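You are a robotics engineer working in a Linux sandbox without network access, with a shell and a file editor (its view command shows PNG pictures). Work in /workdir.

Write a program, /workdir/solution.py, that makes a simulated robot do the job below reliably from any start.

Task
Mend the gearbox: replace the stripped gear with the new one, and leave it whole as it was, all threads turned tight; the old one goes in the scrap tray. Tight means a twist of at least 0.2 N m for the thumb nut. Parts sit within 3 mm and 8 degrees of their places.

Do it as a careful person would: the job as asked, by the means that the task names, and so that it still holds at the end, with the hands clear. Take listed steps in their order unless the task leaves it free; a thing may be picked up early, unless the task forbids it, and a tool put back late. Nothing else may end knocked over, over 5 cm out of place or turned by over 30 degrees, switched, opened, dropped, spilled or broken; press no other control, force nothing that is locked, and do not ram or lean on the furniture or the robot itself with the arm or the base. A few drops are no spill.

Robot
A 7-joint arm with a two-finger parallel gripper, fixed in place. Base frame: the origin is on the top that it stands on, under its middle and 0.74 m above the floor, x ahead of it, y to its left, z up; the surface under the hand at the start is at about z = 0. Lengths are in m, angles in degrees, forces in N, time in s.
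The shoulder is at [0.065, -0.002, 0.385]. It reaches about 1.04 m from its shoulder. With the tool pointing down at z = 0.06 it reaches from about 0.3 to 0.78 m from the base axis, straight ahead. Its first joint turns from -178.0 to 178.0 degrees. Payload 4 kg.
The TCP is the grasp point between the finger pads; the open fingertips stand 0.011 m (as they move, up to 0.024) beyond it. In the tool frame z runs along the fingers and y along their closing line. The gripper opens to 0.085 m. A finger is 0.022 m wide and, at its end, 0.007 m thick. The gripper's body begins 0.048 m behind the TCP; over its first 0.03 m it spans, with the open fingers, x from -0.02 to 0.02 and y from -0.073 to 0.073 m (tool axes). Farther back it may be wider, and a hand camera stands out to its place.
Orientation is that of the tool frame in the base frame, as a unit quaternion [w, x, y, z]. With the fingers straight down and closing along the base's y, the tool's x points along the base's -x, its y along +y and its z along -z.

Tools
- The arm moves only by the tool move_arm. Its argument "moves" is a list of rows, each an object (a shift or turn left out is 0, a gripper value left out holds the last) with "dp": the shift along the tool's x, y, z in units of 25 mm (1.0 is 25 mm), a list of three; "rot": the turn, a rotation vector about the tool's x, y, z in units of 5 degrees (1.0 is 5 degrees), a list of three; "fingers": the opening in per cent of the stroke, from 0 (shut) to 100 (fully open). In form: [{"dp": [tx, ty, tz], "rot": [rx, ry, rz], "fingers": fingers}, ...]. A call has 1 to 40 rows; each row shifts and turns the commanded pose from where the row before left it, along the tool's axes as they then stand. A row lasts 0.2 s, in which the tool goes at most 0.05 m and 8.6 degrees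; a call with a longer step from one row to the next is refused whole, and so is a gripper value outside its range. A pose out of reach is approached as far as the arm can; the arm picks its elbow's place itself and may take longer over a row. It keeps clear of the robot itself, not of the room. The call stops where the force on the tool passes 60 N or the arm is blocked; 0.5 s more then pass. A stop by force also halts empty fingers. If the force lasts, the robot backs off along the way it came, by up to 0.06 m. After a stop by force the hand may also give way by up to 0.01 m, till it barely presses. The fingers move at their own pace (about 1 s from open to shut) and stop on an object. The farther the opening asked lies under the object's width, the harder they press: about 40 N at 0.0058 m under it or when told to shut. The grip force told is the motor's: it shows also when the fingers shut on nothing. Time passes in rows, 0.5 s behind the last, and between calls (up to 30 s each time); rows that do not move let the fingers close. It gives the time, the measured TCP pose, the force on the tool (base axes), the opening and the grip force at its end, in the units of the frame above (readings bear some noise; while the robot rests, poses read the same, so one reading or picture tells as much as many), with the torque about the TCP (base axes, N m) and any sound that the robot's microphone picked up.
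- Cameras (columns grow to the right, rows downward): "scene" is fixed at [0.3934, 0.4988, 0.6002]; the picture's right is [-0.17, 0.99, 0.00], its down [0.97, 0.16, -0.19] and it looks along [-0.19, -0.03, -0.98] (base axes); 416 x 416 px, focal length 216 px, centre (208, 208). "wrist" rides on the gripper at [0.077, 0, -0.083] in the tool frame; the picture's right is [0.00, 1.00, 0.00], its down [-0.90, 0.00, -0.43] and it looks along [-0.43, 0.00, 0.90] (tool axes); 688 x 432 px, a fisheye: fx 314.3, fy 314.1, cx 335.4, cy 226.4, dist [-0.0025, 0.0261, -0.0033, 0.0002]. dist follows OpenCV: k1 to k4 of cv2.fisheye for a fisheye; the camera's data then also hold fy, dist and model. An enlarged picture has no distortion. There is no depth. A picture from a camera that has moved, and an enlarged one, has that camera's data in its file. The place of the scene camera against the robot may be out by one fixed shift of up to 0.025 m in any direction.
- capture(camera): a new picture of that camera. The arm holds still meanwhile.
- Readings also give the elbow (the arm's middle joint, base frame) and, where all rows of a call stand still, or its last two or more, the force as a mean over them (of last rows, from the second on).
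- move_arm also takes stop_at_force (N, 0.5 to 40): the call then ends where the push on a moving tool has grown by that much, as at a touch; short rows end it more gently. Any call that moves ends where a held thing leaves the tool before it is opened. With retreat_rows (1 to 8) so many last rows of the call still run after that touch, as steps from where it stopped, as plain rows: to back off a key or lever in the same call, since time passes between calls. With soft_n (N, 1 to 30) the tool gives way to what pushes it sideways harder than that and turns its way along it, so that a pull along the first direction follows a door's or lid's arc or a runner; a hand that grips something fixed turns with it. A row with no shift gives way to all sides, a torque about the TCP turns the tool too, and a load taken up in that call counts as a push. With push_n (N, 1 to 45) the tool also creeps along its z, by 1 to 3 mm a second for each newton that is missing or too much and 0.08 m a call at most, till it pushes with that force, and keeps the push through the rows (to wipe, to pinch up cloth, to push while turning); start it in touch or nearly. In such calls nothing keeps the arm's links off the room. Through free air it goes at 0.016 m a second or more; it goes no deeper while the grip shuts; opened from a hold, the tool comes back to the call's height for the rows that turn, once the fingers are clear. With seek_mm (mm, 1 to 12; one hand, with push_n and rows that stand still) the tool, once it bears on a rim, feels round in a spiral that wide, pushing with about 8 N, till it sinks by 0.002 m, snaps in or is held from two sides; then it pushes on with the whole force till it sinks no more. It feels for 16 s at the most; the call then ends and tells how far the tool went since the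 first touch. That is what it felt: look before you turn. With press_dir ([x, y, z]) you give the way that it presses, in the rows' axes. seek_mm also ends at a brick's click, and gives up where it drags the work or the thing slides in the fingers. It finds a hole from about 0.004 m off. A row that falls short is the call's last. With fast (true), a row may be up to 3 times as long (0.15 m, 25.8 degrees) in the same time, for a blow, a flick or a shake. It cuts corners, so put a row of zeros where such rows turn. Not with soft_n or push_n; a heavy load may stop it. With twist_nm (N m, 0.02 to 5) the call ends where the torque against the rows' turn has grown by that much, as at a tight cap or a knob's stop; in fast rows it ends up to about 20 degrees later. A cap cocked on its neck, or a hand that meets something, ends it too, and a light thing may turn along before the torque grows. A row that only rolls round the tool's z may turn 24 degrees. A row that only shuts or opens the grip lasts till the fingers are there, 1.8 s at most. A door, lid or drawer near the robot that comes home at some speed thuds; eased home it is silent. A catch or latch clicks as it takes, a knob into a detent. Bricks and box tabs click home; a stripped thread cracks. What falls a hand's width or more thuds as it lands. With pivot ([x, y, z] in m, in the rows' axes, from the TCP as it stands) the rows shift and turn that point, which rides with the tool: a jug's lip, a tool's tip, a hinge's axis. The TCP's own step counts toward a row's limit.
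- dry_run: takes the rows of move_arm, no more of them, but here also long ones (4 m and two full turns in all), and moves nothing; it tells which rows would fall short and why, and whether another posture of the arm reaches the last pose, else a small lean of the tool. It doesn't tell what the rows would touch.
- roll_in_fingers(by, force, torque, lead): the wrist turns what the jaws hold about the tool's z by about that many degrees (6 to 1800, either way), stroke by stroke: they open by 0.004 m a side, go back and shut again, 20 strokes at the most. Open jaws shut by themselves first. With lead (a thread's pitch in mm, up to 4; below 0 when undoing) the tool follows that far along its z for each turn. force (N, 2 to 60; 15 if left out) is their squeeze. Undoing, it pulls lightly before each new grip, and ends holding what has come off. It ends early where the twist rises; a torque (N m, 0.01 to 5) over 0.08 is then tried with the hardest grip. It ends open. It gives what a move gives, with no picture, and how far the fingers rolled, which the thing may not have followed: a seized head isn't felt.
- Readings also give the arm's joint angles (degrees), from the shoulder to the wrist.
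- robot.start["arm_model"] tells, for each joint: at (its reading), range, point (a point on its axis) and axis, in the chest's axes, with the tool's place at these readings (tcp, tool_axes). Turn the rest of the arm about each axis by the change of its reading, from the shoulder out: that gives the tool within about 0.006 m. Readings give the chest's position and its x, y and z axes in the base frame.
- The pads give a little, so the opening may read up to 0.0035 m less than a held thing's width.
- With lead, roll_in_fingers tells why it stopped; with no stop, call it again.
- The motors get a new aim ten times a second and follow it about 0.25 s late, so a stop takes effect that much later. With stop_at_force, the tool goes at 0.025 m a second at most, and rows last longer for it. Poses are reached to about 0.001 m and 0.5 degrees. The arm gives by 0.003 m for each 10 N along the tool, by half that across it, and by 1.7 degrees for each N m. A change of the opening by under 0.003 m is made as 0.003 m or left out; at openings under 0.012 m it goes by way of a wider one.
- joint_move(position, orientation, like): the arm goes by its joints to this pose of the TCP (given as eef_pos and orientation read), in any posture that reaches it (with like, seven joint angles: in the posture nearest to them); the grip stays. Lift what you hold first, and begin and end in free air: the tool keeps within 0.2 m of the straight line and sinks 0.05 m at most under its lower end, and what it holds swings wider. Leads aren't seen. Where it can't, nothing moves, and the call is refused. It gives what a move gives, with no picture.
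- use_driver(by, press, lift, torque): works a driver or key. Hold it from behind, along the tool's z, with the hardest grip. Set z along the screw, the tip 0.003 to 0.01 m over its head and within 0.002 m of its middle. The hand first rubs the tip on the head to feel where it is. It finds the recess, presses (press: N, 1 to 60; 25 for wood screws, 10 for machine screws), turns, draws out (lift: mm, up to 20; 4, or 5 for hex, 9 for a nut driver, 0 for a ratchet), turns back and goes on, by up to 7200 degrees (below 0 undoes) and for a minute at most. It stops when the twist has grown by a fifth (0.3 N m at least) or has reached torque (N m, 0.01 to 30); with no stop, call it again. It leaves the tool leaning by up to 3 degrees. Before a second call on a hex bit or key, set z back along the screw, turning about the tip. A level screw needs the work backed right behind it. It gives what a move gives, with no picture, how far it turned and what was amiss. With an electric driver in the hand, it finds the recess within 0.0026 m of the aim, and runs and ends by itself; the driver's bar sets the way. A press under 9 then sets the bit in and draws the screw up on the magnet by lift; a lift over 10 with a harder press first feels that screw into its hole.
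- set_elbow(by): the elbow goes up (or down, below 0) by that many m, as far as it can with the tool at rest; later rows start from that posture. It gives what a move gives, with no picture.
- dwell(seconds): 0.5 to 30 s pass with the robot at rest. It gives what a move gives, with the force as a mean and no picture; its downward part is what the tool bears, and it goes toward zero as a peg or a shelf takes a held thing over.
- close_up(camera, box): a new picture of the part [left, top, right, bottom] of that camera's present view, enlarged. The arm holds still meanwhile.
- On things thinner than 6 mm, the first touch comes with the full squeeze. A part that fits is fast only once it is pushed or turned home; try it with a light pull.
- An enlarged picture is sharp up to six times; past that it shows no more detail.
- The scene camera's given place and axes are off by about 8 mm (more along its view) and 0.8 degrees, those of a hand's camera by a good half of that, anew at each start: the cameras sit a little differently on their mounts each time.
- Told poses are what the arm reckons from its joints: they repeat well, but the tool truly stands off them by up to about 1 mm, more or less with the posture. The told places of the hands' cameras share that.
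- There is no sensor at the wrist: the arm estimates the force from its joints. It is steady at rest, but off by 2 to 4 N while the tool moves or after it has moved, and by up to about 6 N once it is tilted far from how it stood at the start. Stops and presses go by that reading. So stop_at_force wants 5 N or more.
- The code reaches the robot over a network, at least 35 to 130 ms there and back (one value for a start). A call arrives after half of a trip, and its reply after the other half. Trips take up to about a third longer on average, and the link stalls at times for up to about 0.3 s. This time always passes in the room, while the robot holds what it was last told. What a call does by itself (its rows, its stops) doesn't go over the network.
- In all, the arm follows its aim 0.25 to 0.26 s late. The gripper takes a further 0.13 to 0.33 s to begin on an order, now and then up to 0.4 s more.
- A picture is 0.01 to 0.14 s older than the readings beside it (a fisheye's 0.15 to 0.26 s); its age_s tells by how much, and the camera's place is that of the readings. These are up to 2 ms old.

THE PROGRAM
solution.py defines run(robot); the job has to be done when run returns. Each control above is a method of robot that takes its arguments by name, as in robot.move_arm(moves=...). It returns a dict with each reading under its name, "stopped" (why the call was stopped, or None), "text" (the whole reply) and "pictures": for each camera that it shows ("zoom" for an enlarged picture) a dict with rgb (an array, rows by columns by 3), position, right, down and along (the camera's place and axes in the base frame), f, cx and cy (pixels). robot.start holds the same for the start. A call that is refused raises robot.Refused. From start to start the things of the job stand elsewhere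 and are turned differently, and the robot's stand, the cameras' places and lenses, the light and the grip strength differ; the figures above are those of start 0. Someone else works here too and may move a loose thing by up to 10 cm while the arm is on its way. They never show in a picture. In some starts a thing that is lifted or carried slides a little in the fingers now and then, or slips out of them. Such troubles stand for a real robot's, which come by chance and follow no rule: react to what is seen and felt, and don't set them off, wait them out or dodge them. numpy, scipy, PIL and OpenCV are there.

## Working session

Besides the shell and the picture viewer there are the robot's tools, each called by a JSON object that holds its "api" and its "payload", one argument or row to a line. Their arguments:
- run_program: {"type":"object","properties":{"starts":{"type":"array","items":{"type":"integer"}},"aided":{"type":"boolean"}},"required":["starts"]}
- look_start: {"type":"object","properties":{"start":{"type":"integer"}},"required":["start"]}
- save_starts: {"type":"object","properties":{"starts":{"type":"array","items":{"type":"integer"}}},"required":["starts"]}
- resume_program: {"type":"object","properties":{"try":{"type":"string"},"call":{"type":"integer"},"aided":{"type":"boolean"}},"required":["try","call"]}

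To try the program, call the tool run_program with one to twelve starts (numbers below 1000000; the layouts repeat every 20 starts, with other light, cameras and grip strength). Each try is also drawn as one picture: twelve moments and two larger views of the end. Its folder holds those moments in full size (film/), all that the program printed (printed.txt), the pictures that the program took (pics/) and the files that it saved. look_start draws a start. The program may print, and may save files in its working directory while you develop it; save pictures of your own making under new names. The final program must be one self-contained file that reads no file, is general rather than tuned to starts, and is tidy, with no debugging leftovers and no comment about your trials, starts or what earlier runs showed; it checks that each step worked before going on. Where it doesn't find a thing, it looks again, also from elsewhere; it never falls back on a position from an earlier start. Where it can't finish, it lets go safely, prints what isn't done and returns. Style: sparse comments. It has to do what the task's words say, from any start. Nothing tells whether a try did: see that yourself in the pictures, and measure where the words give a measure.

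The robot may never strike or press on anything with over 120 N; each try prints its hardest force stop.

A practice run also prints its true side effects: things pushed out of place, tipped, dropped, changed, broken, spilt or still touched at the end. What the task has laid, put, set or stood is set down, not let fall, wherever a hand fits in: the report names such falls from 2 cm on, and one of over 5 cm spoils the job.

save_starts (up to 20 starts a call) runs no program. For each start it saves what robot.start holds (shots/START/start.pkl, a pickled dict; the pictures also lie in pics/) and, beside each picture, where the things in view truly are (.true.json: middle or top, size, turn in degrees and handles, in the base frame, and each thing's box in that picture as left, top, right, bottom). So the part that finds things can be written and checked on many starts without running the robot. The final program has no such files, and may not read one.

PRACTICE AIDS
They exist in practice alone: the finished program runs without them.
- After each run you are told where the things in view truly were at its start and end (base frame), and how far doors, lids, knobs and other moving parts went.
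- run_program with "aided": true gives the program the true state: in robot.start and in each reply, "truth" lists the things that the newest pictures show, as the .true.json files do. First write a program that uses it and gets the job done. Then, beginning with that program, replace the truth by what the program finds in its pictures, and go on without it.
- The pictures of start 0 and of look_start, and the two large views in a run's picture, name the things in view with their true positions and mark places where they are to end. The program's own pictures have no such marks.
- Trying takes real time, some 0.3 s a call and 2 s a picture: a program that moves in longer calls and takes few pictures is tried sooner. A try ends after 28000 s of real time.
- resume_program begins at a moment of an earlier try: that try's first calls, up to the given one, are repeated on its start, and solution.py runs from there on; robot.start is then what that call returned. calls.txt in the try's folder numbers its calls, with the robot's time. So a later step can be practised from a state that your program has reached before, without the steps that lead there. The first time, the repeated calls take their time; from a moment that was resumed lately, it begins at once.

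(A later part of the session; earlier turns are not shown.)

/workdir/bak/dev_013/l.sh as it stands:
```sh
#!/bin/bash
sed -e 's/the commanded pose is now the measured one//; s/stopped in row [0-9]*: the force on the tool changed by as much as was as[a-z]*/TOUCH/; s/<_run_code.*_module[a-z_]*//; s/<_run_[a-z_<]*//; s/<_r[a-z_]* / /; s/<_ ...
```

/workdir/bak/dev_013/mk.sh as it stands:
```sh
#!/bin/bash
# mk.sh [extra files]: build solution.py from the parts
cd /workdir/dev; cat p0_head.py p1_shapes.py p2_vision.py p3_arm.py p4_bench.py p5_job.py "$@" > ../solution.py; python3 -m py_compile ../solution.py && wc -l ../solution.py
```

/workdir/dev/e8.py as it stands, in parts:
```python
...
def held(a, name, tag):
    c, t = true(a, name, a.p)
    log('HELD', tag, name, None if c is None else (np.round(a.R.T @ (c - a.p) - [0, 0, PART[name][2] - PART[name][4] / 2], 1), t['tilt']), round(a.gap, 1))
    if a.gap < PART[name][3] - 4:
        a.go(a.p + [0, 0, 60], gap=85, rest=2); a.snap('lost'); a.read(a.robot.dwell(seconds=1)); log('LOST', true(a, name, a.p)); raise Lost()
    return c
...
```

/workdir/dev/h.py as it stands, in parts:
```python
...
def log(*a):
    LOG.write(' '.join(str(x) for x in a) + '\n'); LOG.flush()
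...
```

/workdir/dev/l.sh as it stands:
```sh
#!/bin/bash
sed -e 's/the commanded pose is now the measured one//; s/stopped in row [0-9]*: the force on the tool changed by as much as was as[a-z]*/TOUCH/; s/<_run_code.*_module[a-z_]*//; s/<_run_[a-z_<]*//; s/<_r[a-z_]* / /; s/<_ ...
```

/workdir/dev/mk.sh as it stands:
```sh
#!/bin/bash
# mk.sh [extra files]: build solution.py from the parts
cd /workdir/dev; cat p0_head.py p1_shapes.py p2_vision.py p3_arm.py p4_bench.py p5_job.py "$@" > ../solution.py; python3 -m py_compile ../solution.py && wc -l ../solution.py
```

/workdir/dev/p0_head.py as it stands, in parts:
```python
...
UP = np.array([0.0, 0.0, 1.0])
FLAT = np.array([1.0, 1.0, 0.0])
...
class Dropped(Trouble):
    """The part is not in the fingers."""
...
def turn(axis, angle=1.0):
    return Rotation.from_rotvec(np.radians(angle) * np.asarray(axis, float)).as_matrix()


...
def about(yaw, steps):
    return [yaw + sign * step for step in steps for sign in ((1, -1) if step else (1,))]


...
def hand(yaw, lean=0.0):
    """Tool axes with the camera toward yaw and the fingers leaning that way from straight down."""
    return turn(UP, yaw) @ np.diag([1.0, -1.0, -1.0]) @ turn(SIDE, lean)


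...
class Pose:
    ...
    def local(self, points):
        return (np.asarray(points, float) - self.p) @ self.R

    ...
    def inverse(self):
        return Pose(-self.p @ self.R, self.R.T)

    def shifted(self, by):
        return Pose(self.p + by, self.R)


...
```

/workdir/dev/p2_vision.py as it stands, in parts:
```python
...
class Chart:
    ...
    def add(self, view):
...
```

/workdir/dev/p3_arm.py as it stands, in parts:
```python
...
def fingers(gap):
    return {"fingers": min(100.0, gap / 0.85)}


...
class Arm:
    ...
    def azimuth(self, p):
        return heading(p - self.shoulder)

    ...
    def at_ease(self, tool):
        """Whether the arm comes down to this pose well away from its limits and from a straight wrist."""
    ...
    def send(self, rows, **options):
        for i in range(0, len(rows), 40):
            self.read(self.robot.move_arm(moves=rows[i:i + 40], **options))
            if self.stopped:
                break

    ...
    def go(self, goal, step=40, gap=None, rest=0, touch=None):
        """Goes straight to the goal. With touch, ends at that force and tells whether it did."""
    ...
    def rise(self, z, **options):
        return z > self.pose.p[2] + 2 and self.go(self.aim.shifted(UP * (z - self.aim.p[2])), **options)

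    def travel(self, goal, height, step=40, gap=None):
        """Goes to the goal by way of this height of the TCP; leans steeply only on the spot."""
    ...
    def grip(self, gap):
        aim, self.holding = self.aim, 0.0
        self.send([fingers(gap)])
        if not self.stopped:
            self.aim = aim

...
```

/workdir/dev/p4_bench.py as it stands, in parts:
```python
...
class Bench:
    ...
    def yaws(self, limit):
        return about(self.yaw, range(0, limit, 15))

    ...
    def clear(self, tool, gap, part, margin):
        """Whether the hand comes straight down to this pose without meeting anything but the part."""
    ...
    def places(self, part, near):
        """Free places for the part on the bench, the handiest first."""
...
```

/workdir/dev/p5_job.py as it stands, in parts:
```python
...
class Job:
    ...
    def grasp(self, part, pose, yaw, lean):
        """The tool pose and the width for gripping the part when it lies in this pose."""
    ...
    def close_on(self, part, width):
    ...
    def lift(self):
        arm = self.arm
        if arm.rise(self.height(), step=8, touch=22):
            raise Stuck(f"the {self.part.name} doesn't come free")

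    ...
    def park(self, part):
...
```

```bash
cd /workdir; for s in 3 0; do sed -n '/LEAN/,$p' runs/014_start$s/log.txt | dev/l.sh | grep -v "rise<" | cut -c1-200; echo; done
```

```text
LEAN -30 ease True [-101.7 71.4 0. 50.4 -0. 88.2 -0.] model low -25.8554288097095
26 46 travel<_work p [-44.7 -500.1 149.7] F [-0.4, -1.4, 1.8] Mz 0.07 gap 27.2 q [-94 44 12 92 -11 44 9] 
27 48 travel<_work p [-43.8 -501. 149.9] F [1.5, -1.6, 0.4] Mz 0.19 gap 27.2 q [-98 65 8 51 -6 93 3] 
28 49 travel<_work p [-43.8 -500.2 85.] F [0.7, -1.3, 0.6] Mz 0.21 gap 27.2 q [-98 71 8 50 -7 88 4] 
29 53 _work {'stop_at_force': 6} p [-44.1 -499.8 26.2] F [1.3, -0.7, 1.7] Mz 0.17 gap 27.2 q [-98 77 8 48 -7 84 4] TOUCH 
 TOUCH z 26.200000000000003 lean 29.99494552099488
LEAN -38 ease False [-101.7 80.1 0. 33.9 0. 104. -0.] model low -25.2940155750642
31 55 travel<_work p [-43.9 -500.7 85.] F [1.4, -1.5, -0.3] Mz 0.14 gap 27.2 q [-99 79 8 34 -7 103 3] 
32 59 _work {'stop_at_force': 6} p [-44.3 -499.7 25.6] F [2.1, 0.9, 3.6] Mz 0.3 gap 27.2 q [-99 86 8 30 -7 101 2] TOUCH 
 TOUCH z 25.6 lean 37.815599418778646
LEAN -45 ease False [-101.7 94.3 0. 4.9 -0. 125.9 0.] model low -24.39831261949756
34 60 travel<_work p [-43.1 -498.6 75.] F [2.4, -1.1, 0.3] Mz 0.32 gap 27.2 q [-101 89 -1 17 1 116 0] ['out of reach, approached as far as the arm can: row 2 (row 2: joint 6 at its end (1 is at the sh
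TROUBLE the arm didn't get there: out of reach
LEAN -55 ease False [-101.7 99.1 0. 0. -0. 135.9 -0.] model low -41.27370266845007
TROUBLE the arm didn't get there: out of reach
LEAN 60 ease True [-124.9 83.7 0. 43.9 -45.6 95. 139.1] model low -21.27849174438488
37 65 travel<_work p [-43.9 -500.4 149.5] F [0.0, -1.6, -1.3] Mz 0.04 gap 27.2 q [-102 44 0 91 1 44 0] 
38 68 travel<_work p [-53.6 -548.6 149.1] F [0.1, -0.4, -0.5] Mz 0.09 gap 27.2 q [-116 52 -28 80 27 53 81] 
39 70 set_elbow raise_elbow<travel<_work {'by': 0.3} p [-53.4 -548.6 149.4] F [-0.5, -1.3, 0.1] Mz 0.07 gap 27.2 q [-107 49 -9 80 9 50 94] ['out of reach, approached as far as the arm can: row 1']
40 72 travel<_work p [-54.6 -548.7 150.3] F [-2.4, 0.7, 0.1] Mz 0.04 gap 27.2 q [-135 81 -34 46 -15 89 123] 
41 73 travel<_work p [-54.1 -548.4 84.6] F [-2.4, 1.1, 0.3] Mz -0.08 gap 27.2 q [-134 88 -33 42 -14 88 126] 
42 78 _work {'stop_at_force': 6} p [-54.1 -548.8 21.7] F [-2.4, 0.8, 2.3] Mz 0.04 gap 27.2 q [-132 95 -32 34 -13 89 129] TOUCH 
 TOUCH z 21.7 lean 60.101537075611795
LEAN 70 ease False [-126.5 92.4 0. 31.7 -51.8 105.6 136.1] model low -18.375605501009616
44 79 travel<_work p [-53.9 -547.6 85.3] F [-2.2, 2.1, -0.6] Mz -0.2 gap 27.2 q [-134 95 -36 31 -18 98 127] 
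45 84 _work {'stop_at_force': 6} p [-54. -547.2 18.7] F [-1.9, 2.6, 2.2] Mz -0.08 gap 27.2 q [-130 106 -35 15 -18 104 128] TOUCH 
 TOUCH z 18.700000000000003 lean 70.21063794180759
LEAN 76 ease False [-127.1 98.9 0. 21.7 -56.9 112.3 132.] model low -17.517485950514455
47 85 travel<_work p [-54.1 -548.9 85.] F [-2.9, 0.4, 0.2] Mz 0.03 gap 27.2 q [-132 101 -37 20 -20 107 125] 
48 91 _work {'stop_at_force': 6} p [-52.7 -547.7 36.4] F [-2.5, 2.6, 0.8] Mz -0.21 gap 27.2 q [-127 110 11 1 -71 116 124] ['out of reach, approached as far as the arm can: row 14 (row 14: joint 4, 6 a
TROUBLE the arm didn't get there: out of reach
50 96 travel<_work p [-53.6 -546.7 200.1] F [-0.4, -1.3, 1.0] Mz 0.04 gap 27.2 q [-85 47 31 79 -26 60 120] 
51 100 travel<_work p [-43.9 -500.5 199.9] F [-0.3, -0.3, 0.1] Mz -0.01 gap 27.2 q [-70 49 55 91 -44 63 36] 
52 101 _work p [-31.4 -440.2 300.5] F [-1.8, -0.9, 0.0] Mz 0.13 gap 27.2 q [-50 18 64 125 -50 26 50] 
53 113 joint_move _work {'position': [-0.03157747441472577, -0.4405247350859755, 0.3], 'like': [-101.71601850324379, 11.505317193558072, 0.0, 123.891055497625, 170.0, -16.603627308817032, -170.0], 'or
54 115 _work p [-43.7 -499.4 99.7] F [0.0, -0.4, 0.1] Mz 0.04 gap 27.2 q [-82 52 32 93 142 -44 -150] 
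57 119 untwist<travel<_work p [-32.5 -440.1 300.] F [-1.8, -1.0, 1.1] Mz 0.26 gap 27.2 q [-47 20 70 125 124 -29 -125] 
58 126 joint_move untwist<travel<_work {'position': [-0.03183866168981102, -0.44047048889332147, 0.3], 'like': [-101.7499835717767, 11.505317193558072, 0.0, 123.891055497625, -8.883626674274101e-15, 1
59 128 travel<_work p [-53.2 -547.7 150.1] F [-0.1, -0.4, -0.7] Mz 0.03 gap 27.2 q [-104 49 -4 80 4 50 26] 
60 130 travel<_work p [-54. -548. 99.9] F [0.4, -1.8, 1.1] Mz 0.01 gap 27.2 q [-104 54 -4 81 4 44 27] 
PRINT The gearbox is mended.

LEAN -30 ease True [75.1 66. 0. 64.2 0. 79.8 0.] model low -25.855428809709508
24 42 travel<_work p [180.7 454.2 150.] F [0.4, -0.3, -1.4] Mz -0.07 gap 26.9 q [77 60 5 63 -3 86 2] 
25 43 travel<_work p [180.8 453.9 84.8] F [0.4, 1.4, -0.4] Mz -0.12 gap 26.9 q [77 65 4 64 -3 79 2] 
26 47 _work {'stop_at_force': 6} p [180.4 453.7 25.5] F [-0.1, -0.9, 0.5] Mz 0.02 gap 26.9 q [77 72 5 62 -5 75 3] TOUCH 
 TOUCH z 25.5 lean 29.940776510357576
LEAN -38 ease True [75.1 72.9 0. 51.9 0. 93.2 -0.] model low -25.294015575064208
28 48 travel<_work p [181.1 454.5 85.4] F [1.0, 0.1, 1.1] Mz -0.11 gap 26.9 q [77 73 5 51 -4 93 2] 
29 52 _work {'stop_at_force': 6} p [181.1 453.8 25.] F [-0.6, -0.4, 2.1] Mz 0.15 gap 26.9 q [76 79 5 48 -4 90 2] TOUCH 
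 TOUCH z 25.0 lean 38.22441697018919
LEAN -45 ease False [75.1 80. 0. 39.2 -0. 105.7 -0.] model low -24.39831261949756
31 54 travel<_work p [179.9 453.8 84.7] F [-0.2, 0.9, -0.1] Mz -0.01 gap 26.9 q [76 79 5 40 -3 105 1] 
32 58 _work {'stop_at_force': 6} p [180.3 453.4 23.9] F [-0.1, 0.0, 1.3] Mz 0.07 gap 26.9 q [76 86 4 35 -3 103 1] TOUCH 
 TOUCH z 23.900000000000002 lean 44.91592444270325
LEAN -55 ease False [75.1 96.4 0. 7.5 -0. 131.1 -0.] model low -41.273702668450056
35 61 travel<_work p [180.7 454. 150.8] F [0.5, -0.4, -0.6] Mz -0.19 gap 26.9 q [77 40 3 100 -3 39 3] 
36 62 travel<_work p [180.6 453.7 149.5] F [0.7, -0.5, -0.8] Mz -0.19 gap 26.9 q [77 40 3 100 -3 38 3] 
37 64 travel<_work p [181.3 453.7 150.7] F [-0.2, 1.0, 1.2] Mz 0.06 gap 26.9 q [75 78 4 33 -3 117 1] ['out of reach, approached as far as the arm can: row 7 (row 7: joint 6 at its end (1 is at the sho
38 65 travel<_work p [181.9 456.3 124.1] F [0.3, 0.2, 1.7] Mz -0.03 gap 26.9 q [76 82 4 30 -3 117 1] ['out of reach, approached as far as the arm can: row 1 (row 1: joint 6 at its end (1 is at the sho
TROUBLE the arm didn't get there: out of reach
LEAN 60 ease False [93.6 101.2 0. 0. 43. 122.5 -129.4] model low -21.278491744384873
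TROUBLE the arm didn't get there: out of reach
LEAN 70 ease False [94.8 104.5 0. 0. 50.1 127.3 -127.8] model low -18.375605501009602
41 68 travel<_work p [182.5 457.2 150.3] F [1.5, -1.2, 0.1] Mz -0.11 gap 26.9 q [73 41 -2 99 2 39 -1] 
42 72 travel<_work p [204.1 541.7 150.5] F [0.2, -0.8, 0.9] Mz -0.09 gap 26.9 q [91 51 30 81 -28 54 -98] 
43 74 set_elbow raise_elbow<travel<_work {'by': 0.3} p [203.7 541.4 150.2] F [-0.6, -0.4, 0.4] Mz -0.14 gap 26.9 q [82 49 12 80 -12 51 -110] ['out of reach, approached as far as the arm can: row 1']
44 76 travel<_work p [203.9 540.7 150.1] F [1.0, 2.8, 1.4] Mz 0.01 gap 26.9 q [97 90 42 15 1 117 -125] ['out of reach, approached as far as the arm can: row 8 (row 8: joint 6 at its end (1 is at the s
45 77 travel<_work p [203.3 538.9 139.5] F [0.7, 1.3, 0.4] Mz 0.14 gap 26.9 q [97 91 42 14 1 117 -125] ['out of reach, approached as far as the arm can: row 1 (row 1: joint 6 at its end (1 is at the s
TROUBLE the arm didn't get there: out of reach
LEAN 76 ease False [95.2 106.6 0. 0. 54.5 130.1 -126.4] model low -17.51748595051444
47 80 travel<_work p [202.7 538.9 149.5] F [0.1, -0.7, -0.4] Mz -0.01 gap 26.9 q [88 50 23 81 -22 52 -103] 
48 80 travel<_work p [204.7 541.5 150.4] F [0.1, -1.2, -0.5] Mz -0.05 gap 26.9 q [87 50 23 81 -22 53 -103] 
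49 82 set_elbow raise_elbow<travel<_work {'by': 0.3} p [204.4 541.6 150.6] F [0.4, -1.0, -1.2] Mz -0.04 gap 26.9 q [83 49 14 80 -14 51 -109] ['out of reach, approached as far as the arm can: row 1']
50 84 travel<_work p [203.9 538. 150.4] F [1.8, 2.7, 1.6] Mz -0.28 gap 26.9 q [98 90 44 15 0 117 -125] ['out of reach, approached as far as the arm can: row 9 (row 9: joint 6 at its end (1 is at the s
51 85 travel<_work p [204.8 537.2 147.6] F [1.3, 1.9, 0.7] Mz -0.12 gap 26.9 q [98 90 44 16 0 116 -125] ['out of reach, approached as far as the arm can: row 1 (row 1: joint 6 at its end (1 is at the 
TROUBLE the arm didn't get there: out of reach
53 88 travel<_work p [204.3 537.4 199.4] F [0.2, -0.6, 0.0] Mz -0.14 gap 26.9 q [89 46 27 79 -22 59 -102] 
54 92 travel<_work p [180.2 454.5 200.4] F [0.0, -0.7, -0.2] Mz -0.04 gap 26.9 q [72 35 -4 98 3 46 -3] 
55 93 _work p [175.7 434.2 300.5] F [1.1, -1.2, -1.2] Mz -0.03 gap 26.9 q [69 11 -5 123 4 16 -4] 
56 103 joint_move _work {'position': [0.1756811115047833, 0.43485024343872336, 0.3], 'like': [75.09059853971755, 11.517827583517187, 0.0, 123.90846993185541, 170.0, -16.57370248462738, -170.0], 'orien
57 105 _work p [181.8 453.8 99.6] F [0.6, -2.3, -0.6] Mz -0.1 gap 26.9 q [91 48 25 102 147 -36 -152] 
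60 110 untwist<travel<_work p [176.6 434.7 299.2] F [-0.4, -0.2, -1.9] Mz -0.16 gap 26.9 q [136 40 95 125 106 -54 -109] 
61 120 joint_move untwist<travel<_work {'position': [0.17686745016922775, 0.43453264043211903, 0.3], 'like': [74.93422979214415, 11.517827583517187, 0.0, 123.90846993185541, -1.3367694249161036e-15, 1
62 122 travel<_work p [204.4 541.5 150.1] F [0.4, -0.2, 0.0] Mz -0.14 gap 26.9 q [70 49 -8 80 8 50 24] 
63 123 travel<_work p [203.8 540.8 99.9] F [1.3, 0.2, 0.5] Mz -0.02 gap 26.9 q [70 54 -7 81 8 44 23] 
PRINT The gearbox is mended.
```

View /workdir/runs/014_start3/film.png

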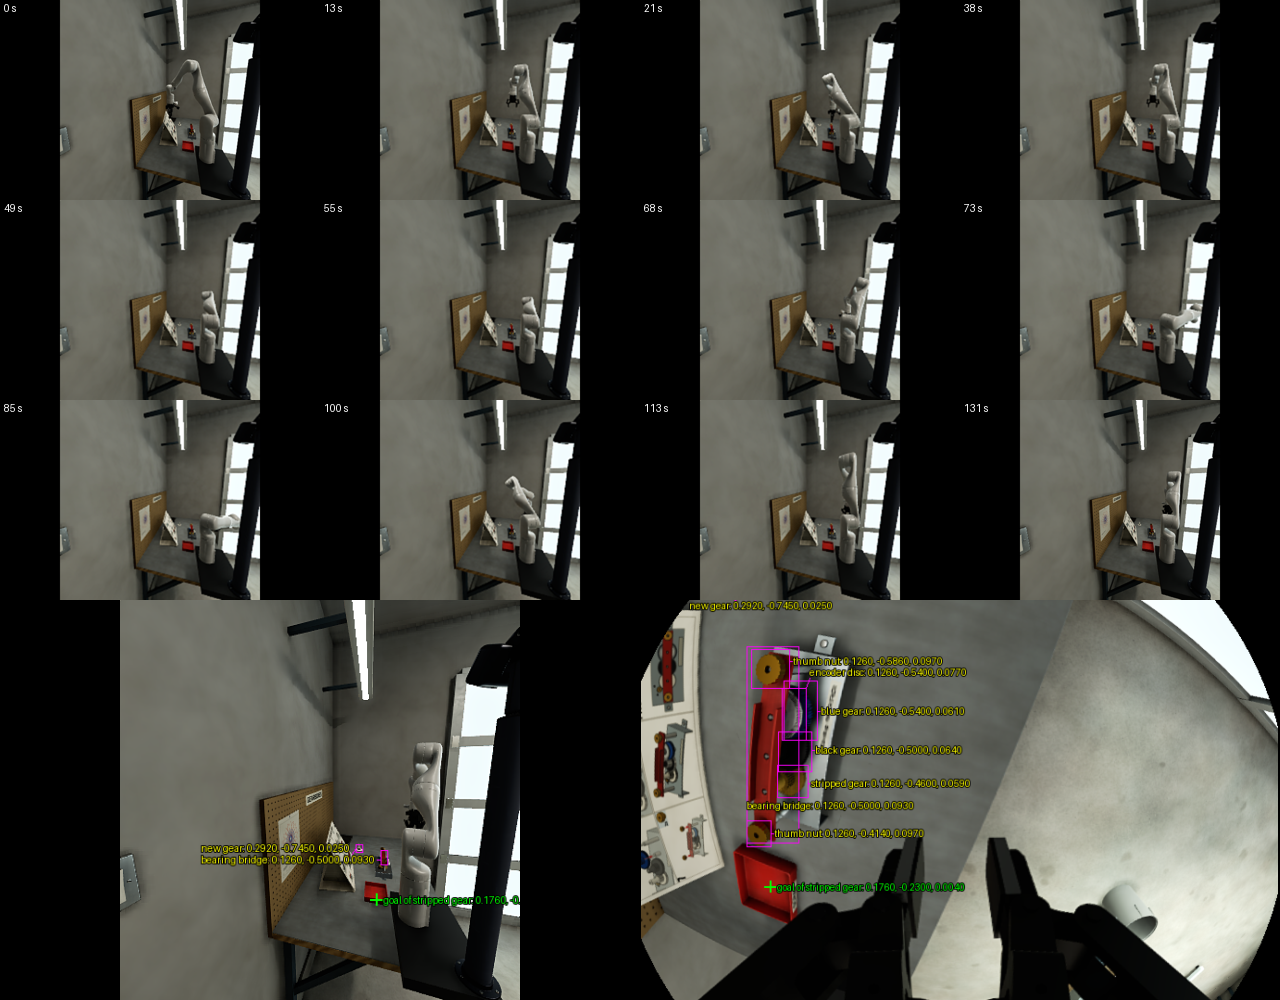

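```bash
cd /workdir && cat > dev/x4.py <<'EOF'


# test fixture: lets parts fall on the way (even starts) or lays them badly (odd starts)
import os
START = int(os.getcwd().split('start')[-1]); RNG = np.random.default_rng(START); DONE = set()
_hover = Job.hover
def _h(self, goal, clearance):
    arm, part = self.arm, self.part
    who = sys._getframe(1).f_code.co_name; key = (id(part), who)
    first = key not in DONE and sys._getframe(2).f_code.co_name == 'persist'; DONE.add(key)
    if first and START % 2 == 0 and RNG.random() < 0.45:
        tool = goal @ self.held.inverse(); s = RNG.uniform(0.05, 1)
        mid = Pose(arm.pose.p + s * (tool.p - arm.pose.p) * FLAT, arm.pose.R @ turn([RNG.uniform(-6, 6), RNG.uniform(-6, 6), 0]))
        rows = arm.rows(mid, 25) + [{}]; rows[max(0, len(rows) - 4)] = dict(rows[max(0, len(rows) - 4)], **fingers(arm.gap + 8))
        arm.holding = 0.0; arm.send(rows); log('INJECT drop', part.name, who, 'local', self.bench.box.local(arm.pose.p))
        raise Dropped('test drop')
    if first and START % 2 == 1 and who == 'park' and part.round and RNG.random() < 0.8:
        lean0 = 0 if part.middle[2] > 15 else -38
        if lean0:
            self.park(part); az = arm.azimuth(part.pose.p)
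            for yaw in about(az, range(0, 135, 15)):
                tool, width = self.grasp(part, part.pose, yaw, lean0)
                if arm.at_ease(tool) and self.bench.clear(tool, width + 24, part, 5): break
            arm.travel(tool.shifted(UP * 45), 150, gap=width + 24); arm.go(tool, step=8); self.close_on(part, width); self.lift()
        spots = self.bench.places(part, self.bench.box([RNG.uniform(-150, 150), -150, 0]))
        for spot in spots[::3]:
            for yaw in self.bench.yaws(120):
                tool = Pose(spot + UP * 48, hand(yaw, 74))
                if arm.at_ease(tool) and self.bench.clear(tool, 50, part, 8):
                    arm.travel(tool, 175); arm.grip(arm.gap + 25); arm.rise(120); log('INJECT lay', part.name, 'local', self.bench.box.local(arm.pose.p))
                    raise Dropped('test lay')
    return _hover(self, goal, clearance)
Job.hover = _h
EOF
dev/mk.sh h.py x4.py
```

```text
1358 ../solution.py
```

{"api": "run_program", "payload": {
  "starts": [2,10,18,24,32,34,5,9,11,17,19,35],
  "aided": true
}}

```text
start 2: the program ran to its end; ended at 408 s after 185 calls; force stops 0; side effects: none; picture: runs/015_start2/film.png
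truly, at the start (base frame, m): new gear middle [0.404, 0.149, 0.025], turned 106.0 degrees; black gear middle [0.372, 0.264, 0.064], turned -135.0 degrees; blue gear middle [0.344, 0.236, 0.061], turned -132.0 degrees; encoder disc middle [0.344, 0.236, 0.077], turned -135.0 degrees; bearing bridge middle [0.372, 0.264, 0.093], turned -135.0 degrees; thumb nut middle [0.433, 0.325, 0.097], turned -135.0 degrees; thumb nut middle [0.311, 0.204, 0.097], turned -135.0 degrees; stripped gear middle [0.4, 0.293, 0.059], turned -135.0 degrees; scrap top [0.598, 0.42, 0.004], turned -135.0 degrees
truly, at the end (base frame, m): new gear middle [0.404, 0.149, 0.025], turned 106.0 degrees; black gear middle [0.372, 0.264, 0.064], turned -135.0 degrees; blue gear middle [0.344, 0.236, 0.061], turned -132.0 degrees; encoder disc middle [0.344, 0.236, 0.077], turned -135.0 degrees; bearing bridge middle [0.372, 0.264, 0.093], turned -135.0 degrees; thumb nut middle [0.294, 0.329, 0.009], turned -98.0 degrees; stripped gear middle [0.4, 0.293, 0.059], turned -135.0 degrees; scrap top [0.598, 0.42, 0.004], turned -135.0 degrees; scrap tray middle [0.598, 0.42, 0.014], turned -135.0 degrees; leaflet middle [0.537, 0.046, 0.133], turned -136.0 degrees
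thumb nut: test drop
EXCEPTION ^^^^^
  File "solution.py", line 955, in grips
    return [(azimuth + wrap(2 * (heading(pose.R[:, 0]) - azimuth)) / 2, lean)] * (tilt < 35)
           ~~~~~~~~~~~~~~~~~~~~~~~~~~~~~~~~~~~~~~~~~~~~~~~~~~~~~~~~~~~~~~~~~~~~^~~~~~~~~~~~~
TypeError: can't multiply sequence by non-int of type 'numpy.bool'

start 10: the program ran to its end; ended at 414 s after 239 calls; force stops 0; side effects: fg nut1 on the floor; picture: runs/015_start10/film.png
truly, at the start (base frame, m): new gear middle [0.39, -0.18, 0.025], turned 59.0 degrees; black gear middle [0.45, -0.076, 0.064], turned -180.0 degrees; blue gear middle [0.41, -0.076, 0.061], turned -177.0 degrees; encoder disc middle [0.41, -0.076, 0.077], turned -180.0 degrees; bearing bridge middle [0.45, -0.076, 0.093], turned 180.0 degrees; thumb nut middle [0.536, -0.076, 0.097], turned 180.0 degrees; thumb nut middle [0.364, -0.076, 0.097], turned 180.0 degrees; stripped gear middle [0.49, -0.076, 0.059], turned -180.0 degrees; scrap top [0.72, -0.126, 0.004], turned -180.0 degrees
truly, at the end (base frame, m): new gear middle [0.39, -0.18, 0.025], turned 59.0 degrees; black gear middle [0.45, -0.076, 0.064], turned -180.0 degrees; blue gear middle [0.41, -0.076, 0.061], turned -177.0 degrees; encoder disc middle [0.41, -0.076, 0.077], turned -180.0 degrees; bearing bridge middle [0.45, -0.076, 0.093], turned -180.0 degrees; thumb nut middle [0.601, -0.037, 0.009], turned -153.0 degrees; stripped gear middle [0.49, -0.076, 0.059], turned -180.0 degrees; scrap top [0.72, -0.126, 0.004], turned -180.0 degrees; leaflet middle [0.489, -0.345, 0.133], turned -179.0 degrees
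thumb nut: test drop
thumb nut: there is no way to grip the thumb nut
thumb nut: there is no way to grip the thumb nut
thumb nut: there is no way to grip the thumb nut
thumb nut: there is no way to grip the thumb nut
thumb nut: there is no way to grip the thumb nut
thumb nut: there is no way to grip the thumb nut
thumb nut: there is no way to grip the thumb nut
thumb nut: there is no way to grip the thumb nut
thumb nut: the thumb nut is not to be seen
Stopped: the thumb nut can't be managed.
Not done: taking off the thumb nut; taking off the bridge; taking off the encoder disc; taking off the blue gear; taking off the black gear; scrapping the stripped gear; fitting the new gear; fitting the black gear; fitting the blue gear; fitting the encoder disc; fitting the bridge; fitting the thumb nut; fitting the thumb nut; checking the scrap tray.

start 18: the program ran to its end; ended at 322 s after 194 calls; force stops 0; side effects: fg nut0 on the floor; picture: runs/015_start18/film.png
truly, at the start (base frame, m): new gear middle [0.345, -0.183, 0.025], turned 28.0 degrees; black gear middle [0.45, -0.076, 0.064], turned -180.0 degrees; blue gear middle [0.41, -0.076, 0.061], turned -177.0 degrees; encoder disc middle [0.41, -0.076, 0.077], turned 180.0 degrees; bearing bridge middle [0.45, -0.076, 0.093], turned 180.0 degrees; thumb nut middle [0.536, -0.076, 0.097], turned 180.0 degrees; thumb nut middle [0.364, -0.076, 0.097], turned 180.0 degrees; stripped gear middle [0.49, -0.076, 0.059], turned 180.0 degrees; scrap top [0.72, -0.126, 0.004], turned 180.0 degrees; leaflet middle [0.363, -0.394, 0.133], turned -178.0 degrees; notebook middle [0.02, -0.401, 0.007], turned -94.0 degrees
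truly, at the end (base frame, m): new gear middle [0.345, -0.183, 0.025], turned 28.0 degrees; black gear middle [0.45, -0.076, 0.064], turned -180.0 degrees; blue gear middle [0.41, -0.076, 0.061], turned -177.0 degrees; encoder disc middle [0.41, -0.076, 0.077], turned 180.0 degrees; bearing bridge middle [0.45, -0.076, 0.093], turned 180.0 degrees; thumb nut middle [0.364, -0.076, 0.097], turned -180.0 degrees; stripped gear middle [0.49, -0.076, 0.059], turned 180.0 degrees; scrap top [0.72, -0.126, 0.004], turned 180.0 degrees; leaflet middle [0.363, -0.394, 0.133], turned -178.0 degrees; scrap tray middle [0.72, -0.126, 0.014], turned 180.0 degrees
thumb nut: test drop
thumb nut: there is no way to grip the thumb nut
thumb nut: the thumb nut is not to be seen
thumb nut: there is no way to grip the thumb nut
thumb nut: there is no way to grip the thumb nut
thumb nut: there is no way to grip the thumb nut
thumb nut: there is no way to grip the thumb nut
thumb nut: there is no way to grip the thumb nut
thumb nut: there is no way to grip the thumb nut
thumb nut: there is no way to grip the thumb nut
Stopped: the thumb nut can't be managed.
Not done: taking off the thumb nut; taking off the thumb nut; taking off the bridge; taking off the encoder disc; taking off the blue gear; taking off the black gear; scrapping the stripped gear; fitting the new gear; fitting the black gear; fitting the blue gear; fitting the encoder disc; fitting the bridge; fitting the thumb nut; fitting the thumb nut; checking the scrap tray.

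start 24: the program ran to its end; ended at 575 s after 279 calls; force stops 0; side effects: none; picture: runs/015_start24/film.png
truly, at the start (base frame, m): new gear middle [0.218, -0.799, 0.025], turned -171.0 degrees; black gear middle [0.126, -0.5, 0.064], turned -90.0 degrees; blue gear middle [0.126, -0.54, 0.061], turned -87.0 degrees; encoder disc middle [0.126, -0.54, 0.077], turned -90.0 degrees; bearing bridge middle [0.126, -0.5, 0.093], turned -90.0 degrees; thumb nut middle [0.126, -0.414, 0.097], turned -90.0 degrees; thumb nut middle [0.126, -0.586, 0.097], turned -90.0 degrees; stripped gear middle [0.126, -0.46, 0.059], turned -90.0 degrees; scrap top [0.176, -0.23, 0.004], turned -90.0 degrees; leaflet middle [0.398, -0.416, 0.133], turned -104.0 degrees; scrap tray middle [0.176, -0.23, 0.014], turned -90.0 degrees
truly, at the end (base frame, m): new gear middle [0.218, -0.799, 0.025], turned -171.0 degrees; blue gear middle [0.126, -0.54, 0.061], turned -87.0 degrees; bearing bridge middle [0.126, -0.5, 0.093], turned -90.0 degrees; thumb nut middle [0.086, -0.669, 0.009], turned -141.0 degrees; stripped gear middle [0.126, -0.46, 0.059], turned -90.0 degrees; scrap top [0.176, -0.23, 0.004], turned -90.0 degrees; leaflet middle [0.398, -0.416, 0.133], turned -104.0 degrees
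thumb nut: test drop
thumb nut: it slipped out of the fingers
thumb nut: it slipped out of the fingers
EXCEPTION ^^^^^
  File "solution.py", line 955, in grips
    return [(azimuth + wrap(2 * (heading(pose.R[:, 0]) - azimuth)) / 2, lean)] * (tilt < 35)
           ~~~~~~~~~~~~~~~~~~~~~~~~~~~~~~~~~~~~~~~~~~~~~~~~~~~~~~~~~~~~~~~~~~~~^~~~~~~~~~~~~
TypeError: can't multiply sequence by non-int of type 'numpy.bool'

start 32: the program ran to its end; ended at 290 s after 191 calls; force stops 0; side effects: none; picture: runs/015_start32/film.png
truly, at the start (base frame, m): new gear middle [0.049, -0.804, 0.025], turned -124.0 degrees; black gear middle [0.026, -0.5, 0.064], turned -90.0 degrees; blue gear middle [0.026, -0.54, 0.061], turned -87.0 degrees; encoder disc middle [0.026, -0.54, 0.077], turned -90.0 degrees; bearing bridge middle [0.026, -0.5, 0.093], turned -90.0 degrees; thumb nut middle [0.026, -0.414, 0.097], turned -90.0 degrees; thumb nut middle [0.026, -0.586, 0.097], turned -90.0 degrees; stripped gear middle [0.026, -0.46, 0.059], turned -90.0 degrees; scrap top [0.076, -0.23, 0.004], turned -90.0 degrees; leaflet middle [0.278, -0.394, 0.133], turned -81.0 degrees
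truly, at the end (base frame, m): new gear middle [0.049, -0.804, 0.025], turned -124.0 degrees; black gear middle [0.026, -0.5, 0.064], turned -90.0 degrees; blue gear middle [0.026, -0.54, 0.061], turned -87.0 degrees; encoder disc middle [0.026, -0.54, 0.077], turned -90.0 degrees; bearing bridge middle [0.026, -0.5, 0.093], turned -90.0 degrees; thumb nut middle [0.007, -0.413, 0.042], turned 106.0 degrees; thumb nut middle [0.026, -0.586, 0.097], turned -90.0 degrees; stripped gear middle [0.026, -0.46, 0.059], turned -90.0 degrees; scrap top [0.076, -0.23, 0.004], turned -90.0 degrees; leaflet middle [0.278, -0.394, 0.133], turned -81.0 degrees
thumb nut: test drop
thumb nut: there is no way to grip the thumb nut
thumb nut: there is no way to grip the thumb nut
thumb nut: there is no way to grip the thumb nut
thumb nut: there is no way to grip the thumb nut
thumb nut: there is no way to grip the thumb nut
thumb nut: there is no way to grip the thumb nut
thumb nut: there is no way to grip the thumb nut
thumb nut: there is no way to grip the thumb nut
thumb nut: there is no way to grip the thumb nut
Stopped: the thumb nut can't be managed.
Not done: taking off the thumb nut; taking off the thumb nut; taking off the bridge; taking off the encoder disc; taking off the blue gear; taking off the black gear; scrapping the stripped gear; fitting the new gear; fitting the black gear; fitting the blue gear; fitting the encoder disc; fitting the bridge; fitting the thumb nut; fitting the thumb nut; checking the scrap tray.

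start 34: the program ran to its end; ended at 455 s after 210 calls; force stops 0; side effects: none; picture: runs/015_start34/film.png
truly, at the start (base frame, m): new gear middle [0.213, -0.488, 0.025], turned 171.0 degrees; black gear middle [0.126, -0.5, 0.064], turned -90.0 degrees; blue gear middle [0.126, -0.54, 0.061], turned -87.0 degrees; encoder disc middle [0.126, -0.54, 0.077], turned -90.0 degrees; bearing bridge middle [0.126, -0.5, 0.093], turned -90.0 degrees; thumb nut middle [0.126, -0.414, 0.097], turned -90.0 degrees; thumb nut middle [0.126, -0.586, 0.097], turned -90.0 degrees; stripped gear middle [0.126, -0.46, 0.059], turned -90.0 degrees; scrap top [0.176, -0.23, 0.004], turned -90.0 degrees; leaflet middle [0.416, -0.429, 0.133], turned -88.0 degrees; scrap tray middle [0.176, -0.23, 0.014], turned -90.0 degrees
truly, at the end (base frame, m): new gear middle [0.213, -0.488, 0.025], turned 171.0 degrees; black gear middle [0.126, -0.5, 0.064], turned -90.0 degrees; blue gear middle [0.126, -0.54, 0.061], turned -87.0 degrees; encoder disc middle [0.126, -0.54, 0.077], turned -90.0 degrees; bearing bridge middle [0.126, -0.5, 0.093], turned -90.0 degrees; thumb nut middle [0.097, -0.661, 0.009], turned -80.0 degrees; scrap top [0.176, -0.23, 0.004], turned -90.0 degrees; leaflet middle [0.416, -0.429, 0.133], turned -88.0 degrees; scrap tray middle [0.176, -0.23, 0.014], turned -90.0 degrees; notebook middle [0.451, -0.93, 0.007], turned -4.0 degrees
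thumb nut: test drop
EXCEPTION ^^^^^
  File "solution.py", line 955, in grips
    return [(azimuth + wrap(2 * (heading(pose.R[:, 0]) - azimuth)) / 2, lean)] * (tilt < 35)
           ~~~~~~~~~~~~~~~~~~~~~~~~~~~~~~~~~~~~~~~~~~~~~~~~~~~~~~~~~~~~~~~~~~~~^~~~~~~~~~~~~
TypeError: can't multiply sequence by non-int of type 'numpy.bool'

start 5: the program ran to its end; ended at 292 s after 122 calls; force stops 0; side effects: none; picture: runs/015_start5/film.png
truly, at the start (base frame, m): new gear middle [0.124, -0.681, 0.025], turned 153.0 degrees; black gear middle [0.126, -0.5, 0.064], turned -90.0 degrees; blue gear middle [0.126, -0.54, 0.061], turned -87.0 degrees; encoder disc middle [0.126, -0.54, 0.077], turned -90.0 degrees; bearing bridge middle [0.126, -0.5, 0.093], turned -90.0 degrees; thumb nut middle [0.126, -0.414, 0.097], turned -90.0 degrees; thumb nut middle [0.126, -0.586, 0.097], turned -90.0 degrees; stripped gear middle [0.126, -0.46, 0.059], turned -90.0 degrees; scrap top [0.176, -0.23, 0.004], turned -90.0 degrees
truly, at the end (base frame, m): new gear middle [0.124, -0.681, 0.025], turned 153.0 degrees; black gear middle [0.126, -0.5, 0.064], turned -90.0 degrees; encoder disc middle [0.126, -0.54, 0.077], turned -90.0 degrees; bearing bridge middle [0.126, -0.5, 0.093], turned -90.0 degrees; thumb nut middle [0.026, -0.411, 0.009], turned -82.0 degrees; thumb nut middle [0.067, -0.65, 0.009], turned -66.0 degrees; stripped gear middle [0.126, -0.46, 0.059], turned -90.0 degrees; scrap top [0.176, -0.23, 0.004], turned -90.0 degrees; leaflet middle [0.394, -0.552, 0.133], turned -78.0 degrees; scrap tray middle [0.176, -0.23, 0.014], turned -90.0 degrees
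EXCEPTION ^^^^^
  File "solution.py", line 955, in grips
    return [(azimuth + wrap(2 * (heading(pose.R[:, 0]) - azimuth)) / 2, lean)] * (tilt < 35)
           ~~~~~~~~~~~~~~~~~~~~~~~~~~~~~~~~~~~~~~~~~~~~~~~~~~~~~~~~~~~~~~~~~~~~^~~~~~~~~~~~~
TypeError: can't multiply sequence by non-int of type 'numpy.bool'

start 9: the program ran to its end; ended at 445 s after 208 calls; force stops 0; side effects: none; picture: runs/015_start9/film.png
truly, at the start (base frame, m): new gear middle [0.071, -0.716, 0.025], turned 70.0 degrees; black gear middle [0.126, -0.5, 0.064], turned -90.0 degrees; blue gear middle [0.126, -0.54, 0.061], turned -87.0 degrees; encoder disc middle [0.126, -0.54, 0.077], turned -90.0 degrees; bearing bridge middle [0.126, -0.5, 0.093], turned -90.0 degrees; thumb nut middle [0.126, -0.414, 0.097], turned -90.0 degrees; thumb nut middle [0.126, -0.586, 0.097], turned -90.0 degrees; stripped gear middle [0.126, -0.46, 0.059], turned -90.0 degrees; scrap top [0.176, -0.23, 0.004], turned -90.0 degrees
truly, at the end (base frame, m): new gear middle [0.071, -0.716, 0.025], turned 70.0 degrees; black gear middle [0.126, -0.5, 0.064], turned -90.0 degrees; blue gear middle [0.126, -0.54, 0.061], turned -87.0 degrees; encoder disc middle [0.126, -0.54, 0.077], turned -90.0 degrees; bearing bridge middle [0.126, -0.5, 0.093], turned -90.0 degrees; thumb nut middle [0.025, -0.411, 0.009], turned -84.0 degrees; thumb nut middle [-0.015, -0.539, 0.009], turned 68.0 degrees; stripped gear middle [0.126, -0.46, 0.059], turned -90.0 degrees; scrap top [0.176, -0.23, 0.004], turned -90.0 degrees; scrap tray middle [0.176, -0.23, 0.014], turned -90.0 degrees; leaflet middle [0.421, -0.398, 0.133], turned -95.0 degrees
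thumb nut: test lay
EXCEPTION ^^^^^
  File "solution.py", line 955, in grips
    return [(azimuth + wrap(2 * (heading(pose.R[:, 0]) - azimuth)) / 2, lean)] * (tilt < 35)
           ~~~~~~~~~~~~~~~~~~~~~~~~~~~~~~~~~~~~~~~~~~~~~~~~~~~~~~~~~~~~~~~~~~~~^~~~~~~~~~~~~
TypeError: can't multiply sequence by non-int of type 'numpy.bool'

start 11: the program ran to its end; ended at 579 s after 288 calls; force stops 0; side effects: none; picture: runs/015_start11/film.png
truly, at the start (base frame, m): new gear middle [0.495, -0.175, 0.025], turned 172.0 degrees; black gear middle [0.45, -0.076, 0.064], turned -180.0 degrees; blue gear middle [0.41, -0.076, 0.061], turned -177.0 degrees; encoder disc middle [0.41, -0.076, 0.077], turned 180.0 degrees; bearing bridge middle [0.45, -0.076, 0.093], turned 180.0 degrees; thumb nut middle [0.536, -0.076, 0.097], turned 180.0 degrees; thumb nut middle [0.364, -0.076, 0.097], turned 180.0 degrees; stripped gear middle [0.49, -0.076, 0.059], turned 180.0 degrees; scrap top [0.72, -0.126, 0.004], turned 180.0 degrees
truly, at the end (base frame, m): new gear middle [0.495, -0.175, 0.025], turned 172.0 degrees; black gear middle [0.45, -0.076, 0.064], turned -180.0 degrees; blue gear middle [0.41, -0.076, 0.061], turned -177.0 degrees; encoder disc middle [0.41, -0.076, 0.077], turned 180.0 degrees; bearing bridge middle [0.45, -0.076, 0.093], turned 180.0 degrees; thumb nut middle [0.47, 0.073, 0.009], turned 142.0 degrees; thumb nut middle [0.61, 0.054, 0.009], turned 158.0 degrees; stripped gear middle [0.49, -0.076, 0.059], turned 180.0 degrees; scrap top [0.72, -0.126, 0.004], turned 180.0 degrees; scrap tray middle [0.72, -0.126, 0.014], turned 180.0 degrees; leaflet middle [0.52, -0.351, 0.133], turned -171.0 degrees
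thumb nut: test lay
thumb nut: test lay
EXCEPTION ^^^^^
  File "solution.py", line 955, in grips
    return [(azimuth + wrap(2 * (heading(pose.R[:, 0]) - azimuth)) / 2, lean)] * (tilt < 35)
           ~~~~~~~~~~~~~~~~~~~~~~~~~~~~~~~~~~~~~~~~~~~~~~~~~~~~~~~~~~~~~~~~~~~~^~~~~~~~~~~~~
TypeError: can't multiply sequence by non-int of type 'numpy.bool'

start 17: the program ran to its end; ended at 436 s after 207 calls; force stops 0; side effects: none; picture: runs/015_start17/film.png
truly, at the start (base frame, m): new gear middle [0.114, -0.75, 0.025], turned 17.0 degrees; black gear middle [0.126, -0.5, 0.064], turned -90.0 degrees; blue gear middle [0.126, -0.54, 0.061], turned -87.0 degrees; encoder disc middle [0.126, -0.54, 0.077], turned -90.0 degrees; bearing bridge middle [0.126, -0.5, 0.093], turned -90.0 degrees; thumb nut middle [0.126, -0.414, 0.097], turned -90.0 degrees; thumb nut middle [0.126, -0.586, 0.097], turned -90.0 degrees; stripped gear middle [0.126, -0.46, 0.059], turned -90.0 degrees; scrap top [0.176, -0.23, 0.004], turned -90.0 degrees; leaflet middle [0.391, -0.522, 0.133], turned -90.0 degrees; scrap tray middle [0.176, -0.23, 0.014], turned -90.0 degrees
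truly, at the end (base frame, m): new gear middle [0.114, -0.75, 0.025], turned 17.0 degrees; black gear middle [0.126, -0.5, 0.064], turned -90.0 degrees; blue gear middle [0.126, -0.54, 0.061], turned -87.0 degrees; encoder disc middle [0.126, -0.54, 0.077], turned -90.0 degrees; bearing bridge middle [0.126, -0.5, 0.093], turned -90.0 degrees; thumb nut middle [0.026, -0.412, 0.009], turned -80.0 degrees; thumb nut middle [-0.023, -0.592, 0.009], turned 3.0 degrees; stripped gear middle [0.126, -0.46, 0.059], turned -90.0 degrees; scrap top [0.176, -0.23, 0.004], turned -90.0 degrees; leaflet middle [0.391, -0.522, 0.133], turned -90.0 degrees; scrap tray middle [0.176, -0.23, 0.014], turned -90.0 degrees
thumb nut: test lay
thumb nut: the fingers missed the thumb nut
EXCEPTION ^^^^^
  File "solution.py", line 955, in grips
    return [(azimuth + wrap(2 * (heading(pose.R[:, 0]) - azimuth)) / 2, lean)] * (tilt < 35)
           ~~~~~~~~~~~~~~~~~~~~~~~~~~~~~~~~~~~~~~~~~~~~~~~~~~~~~~~~~~~~~~~~~~~~^~~~~~~~~~~~~
TypeError: can't multiply sequence by non-int of type 'numpy.bool'

start 19: the program ran to its end; ended at 629 s after 309 calls; force stops 0; side effects: none; picture: runs/015_start19/film.png
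truly, at the start (base frame, m): new gear middle [0.06, -0.797, 0.025], turned 46.0 degrees; black gear middle [0.126, -0.5, 0.064], turned -90.0 degrees; blue gear middle [0.126, -0.54, 0.061], turned -87.0 degrees; encoder disc middle [0.126, -0.54, 0.077], turned -90.0 degrees; bearing bridge middle [0.126, -0.5, 0.093], turned -90.0 degrees; thumb nut middle [0.126, -0.414, 0.097], turned -90.0 degrees; thumb nut middle [0.126, -0.586, 0.097], turned -90.0 degrees; stripped gear middle [0.126, -0.46, 0.059], turned -90.0 degrees; scrap top [0.176, -0.23, 0.004], turned -90.0 degrees; leaflet middle [0.422, -0.481, 0.133], turned -95.0 degrees; scrap tray middle [0.176, -0.23, 0.014], turned -90.0 degrees
truly, at the end (base frame, m): new gear middle [0.06, -0.797, 0.025], turned 46.0 degrees; black gear middle [0.126, -0.5, 0.064], turned -90.0 degrees; blue gear middle [0.126, -0.54, 0.061], turned -87.0 degrees; encoder disc middle [0.126, -0.54, 0.077], turned -90.0 degrees; bearing bridge middle [0.126, -0.5, 0.093], turned -90.0 degrees; thumb nut middle [-0.034, -0.642, 0.009], turned -127.0 degrees; thumb nut middle [-0.054, -0.421, 0.009], turned -52.0 degrees; stripped gear middle [0.126, -0.46, 0.059], turned -90.0 degrees; scrap top [0.176, -0.23, 0.004], turned -90.0 degrees; scrap tray middle [0.176, -0.23, 0.014], turned -90.0 degrees
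thumb nut: test lay
thumb nut: test lay
EXCEPTION ^^^^^
  File "solution.py", line 955, in grips
    return [(azimuth + wrap(2 * (heading(pose.R[:, 0]) - azimuth)) / 2, lean)] * (tilt < 35)
           ~~~~~~~~~~~~~~~~~~~~~~~~~~~~~~~~~~~~~~~~~~~~~~~~~~~~~~~~~~~~~~~~~~~~^~~~~~~~~~~~~
TypeError: can't multiply sequence by non-int of type 'numpy.bool'

start 35: the program ran to its end; ended at 499 s after 246 calls; force stops 0; side effects: none; picture: runs/015_start35/film.png
truly, at the start (base frame, m): new gear middle [0.228, 0.179, 0.025], turned 130.0 degrees; black gear middle [0.301, 0.335, 0.064], turned -135.0 degrees; blue gear middle [0.273, 0.307, 0.061], turned -132.0 degrees; encoder disc middle [0.273, 0.307, 0.077], turned -135.0 degrees; bearing bridge middle [0.301, 0.335, 0.093], turned -135.0 degrees; thumb nut middle [0.362, 0.396, 0.097], turned -135.0 degrees; thumb nut middle [0.24, 0.274, 0.097], turned -135.0 degrees; stripped gear middle [0.33, 0.363, 0.059], turned -135.0 degrees; scrap top [0.528, 0.491, 0.004], turned -135.0 degrees; leaflet middle [0.506, 0.224, 0.133], turned -134.0 degrees; scrap tray middle [0.528, 0.491, 0.014], turned -135.0 degrees
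truly, at the end (base frame, m): new gear middle [0.228, 0.179, 0.025], turned 130.0 degrees; black gear middle [0.301, 0.335, 0.064], turned -135.0 degrees; blue gear middle [0.273, 0.307, 0.061], turned -132.0 degrees; encoder disc middle [0.273, 0.307, 0.077], turned -135.0 degrees; bearing bridge middle [0.301, 0.335, 0.093], turned -135.0 degrees; thumb nut middle [0.379, 0.471, 0.009], turned 161.0 degrees; thumb nut middle [0.195, 0.383, 0.009], turned -97.0 degrees; stripped gear middle [0.33, 0.363, 0.059], turned -135.0 degrees; scrap top [0.528, 0.491, 0.004], turned -135.0 degrees; leaflet middle [0.506, 0.224, 0.133], turned -134.0 degrees; scrap tray middle [0.528, 0.491, 0.014], turned -135.0 degrees
thumb nut: the arm didn't get there: out of reach
thumb nut: the arm didn't get there: out of reach
thumb nut: test lay
thumb nut: it slipped out of the fingers
EXCEPTION ^^^^^
  File "solution.py", line 955, in grips
    return [(azimuth + wrap(2 * (heading(pose.R[:, 0]) - azimuth)) / 2, lean)] * (tilt < 35)
           ~~~~~~~~~~~~~~~~~~~~~~~~~~~~~~~~~~~~~~~~~~~~~~~~~~~~~~~~~~~~~~~~~~~~^~~~~~~~~~~~~
TypeError: can't multiply sequence by non-int of type 'numpy.bool'
```

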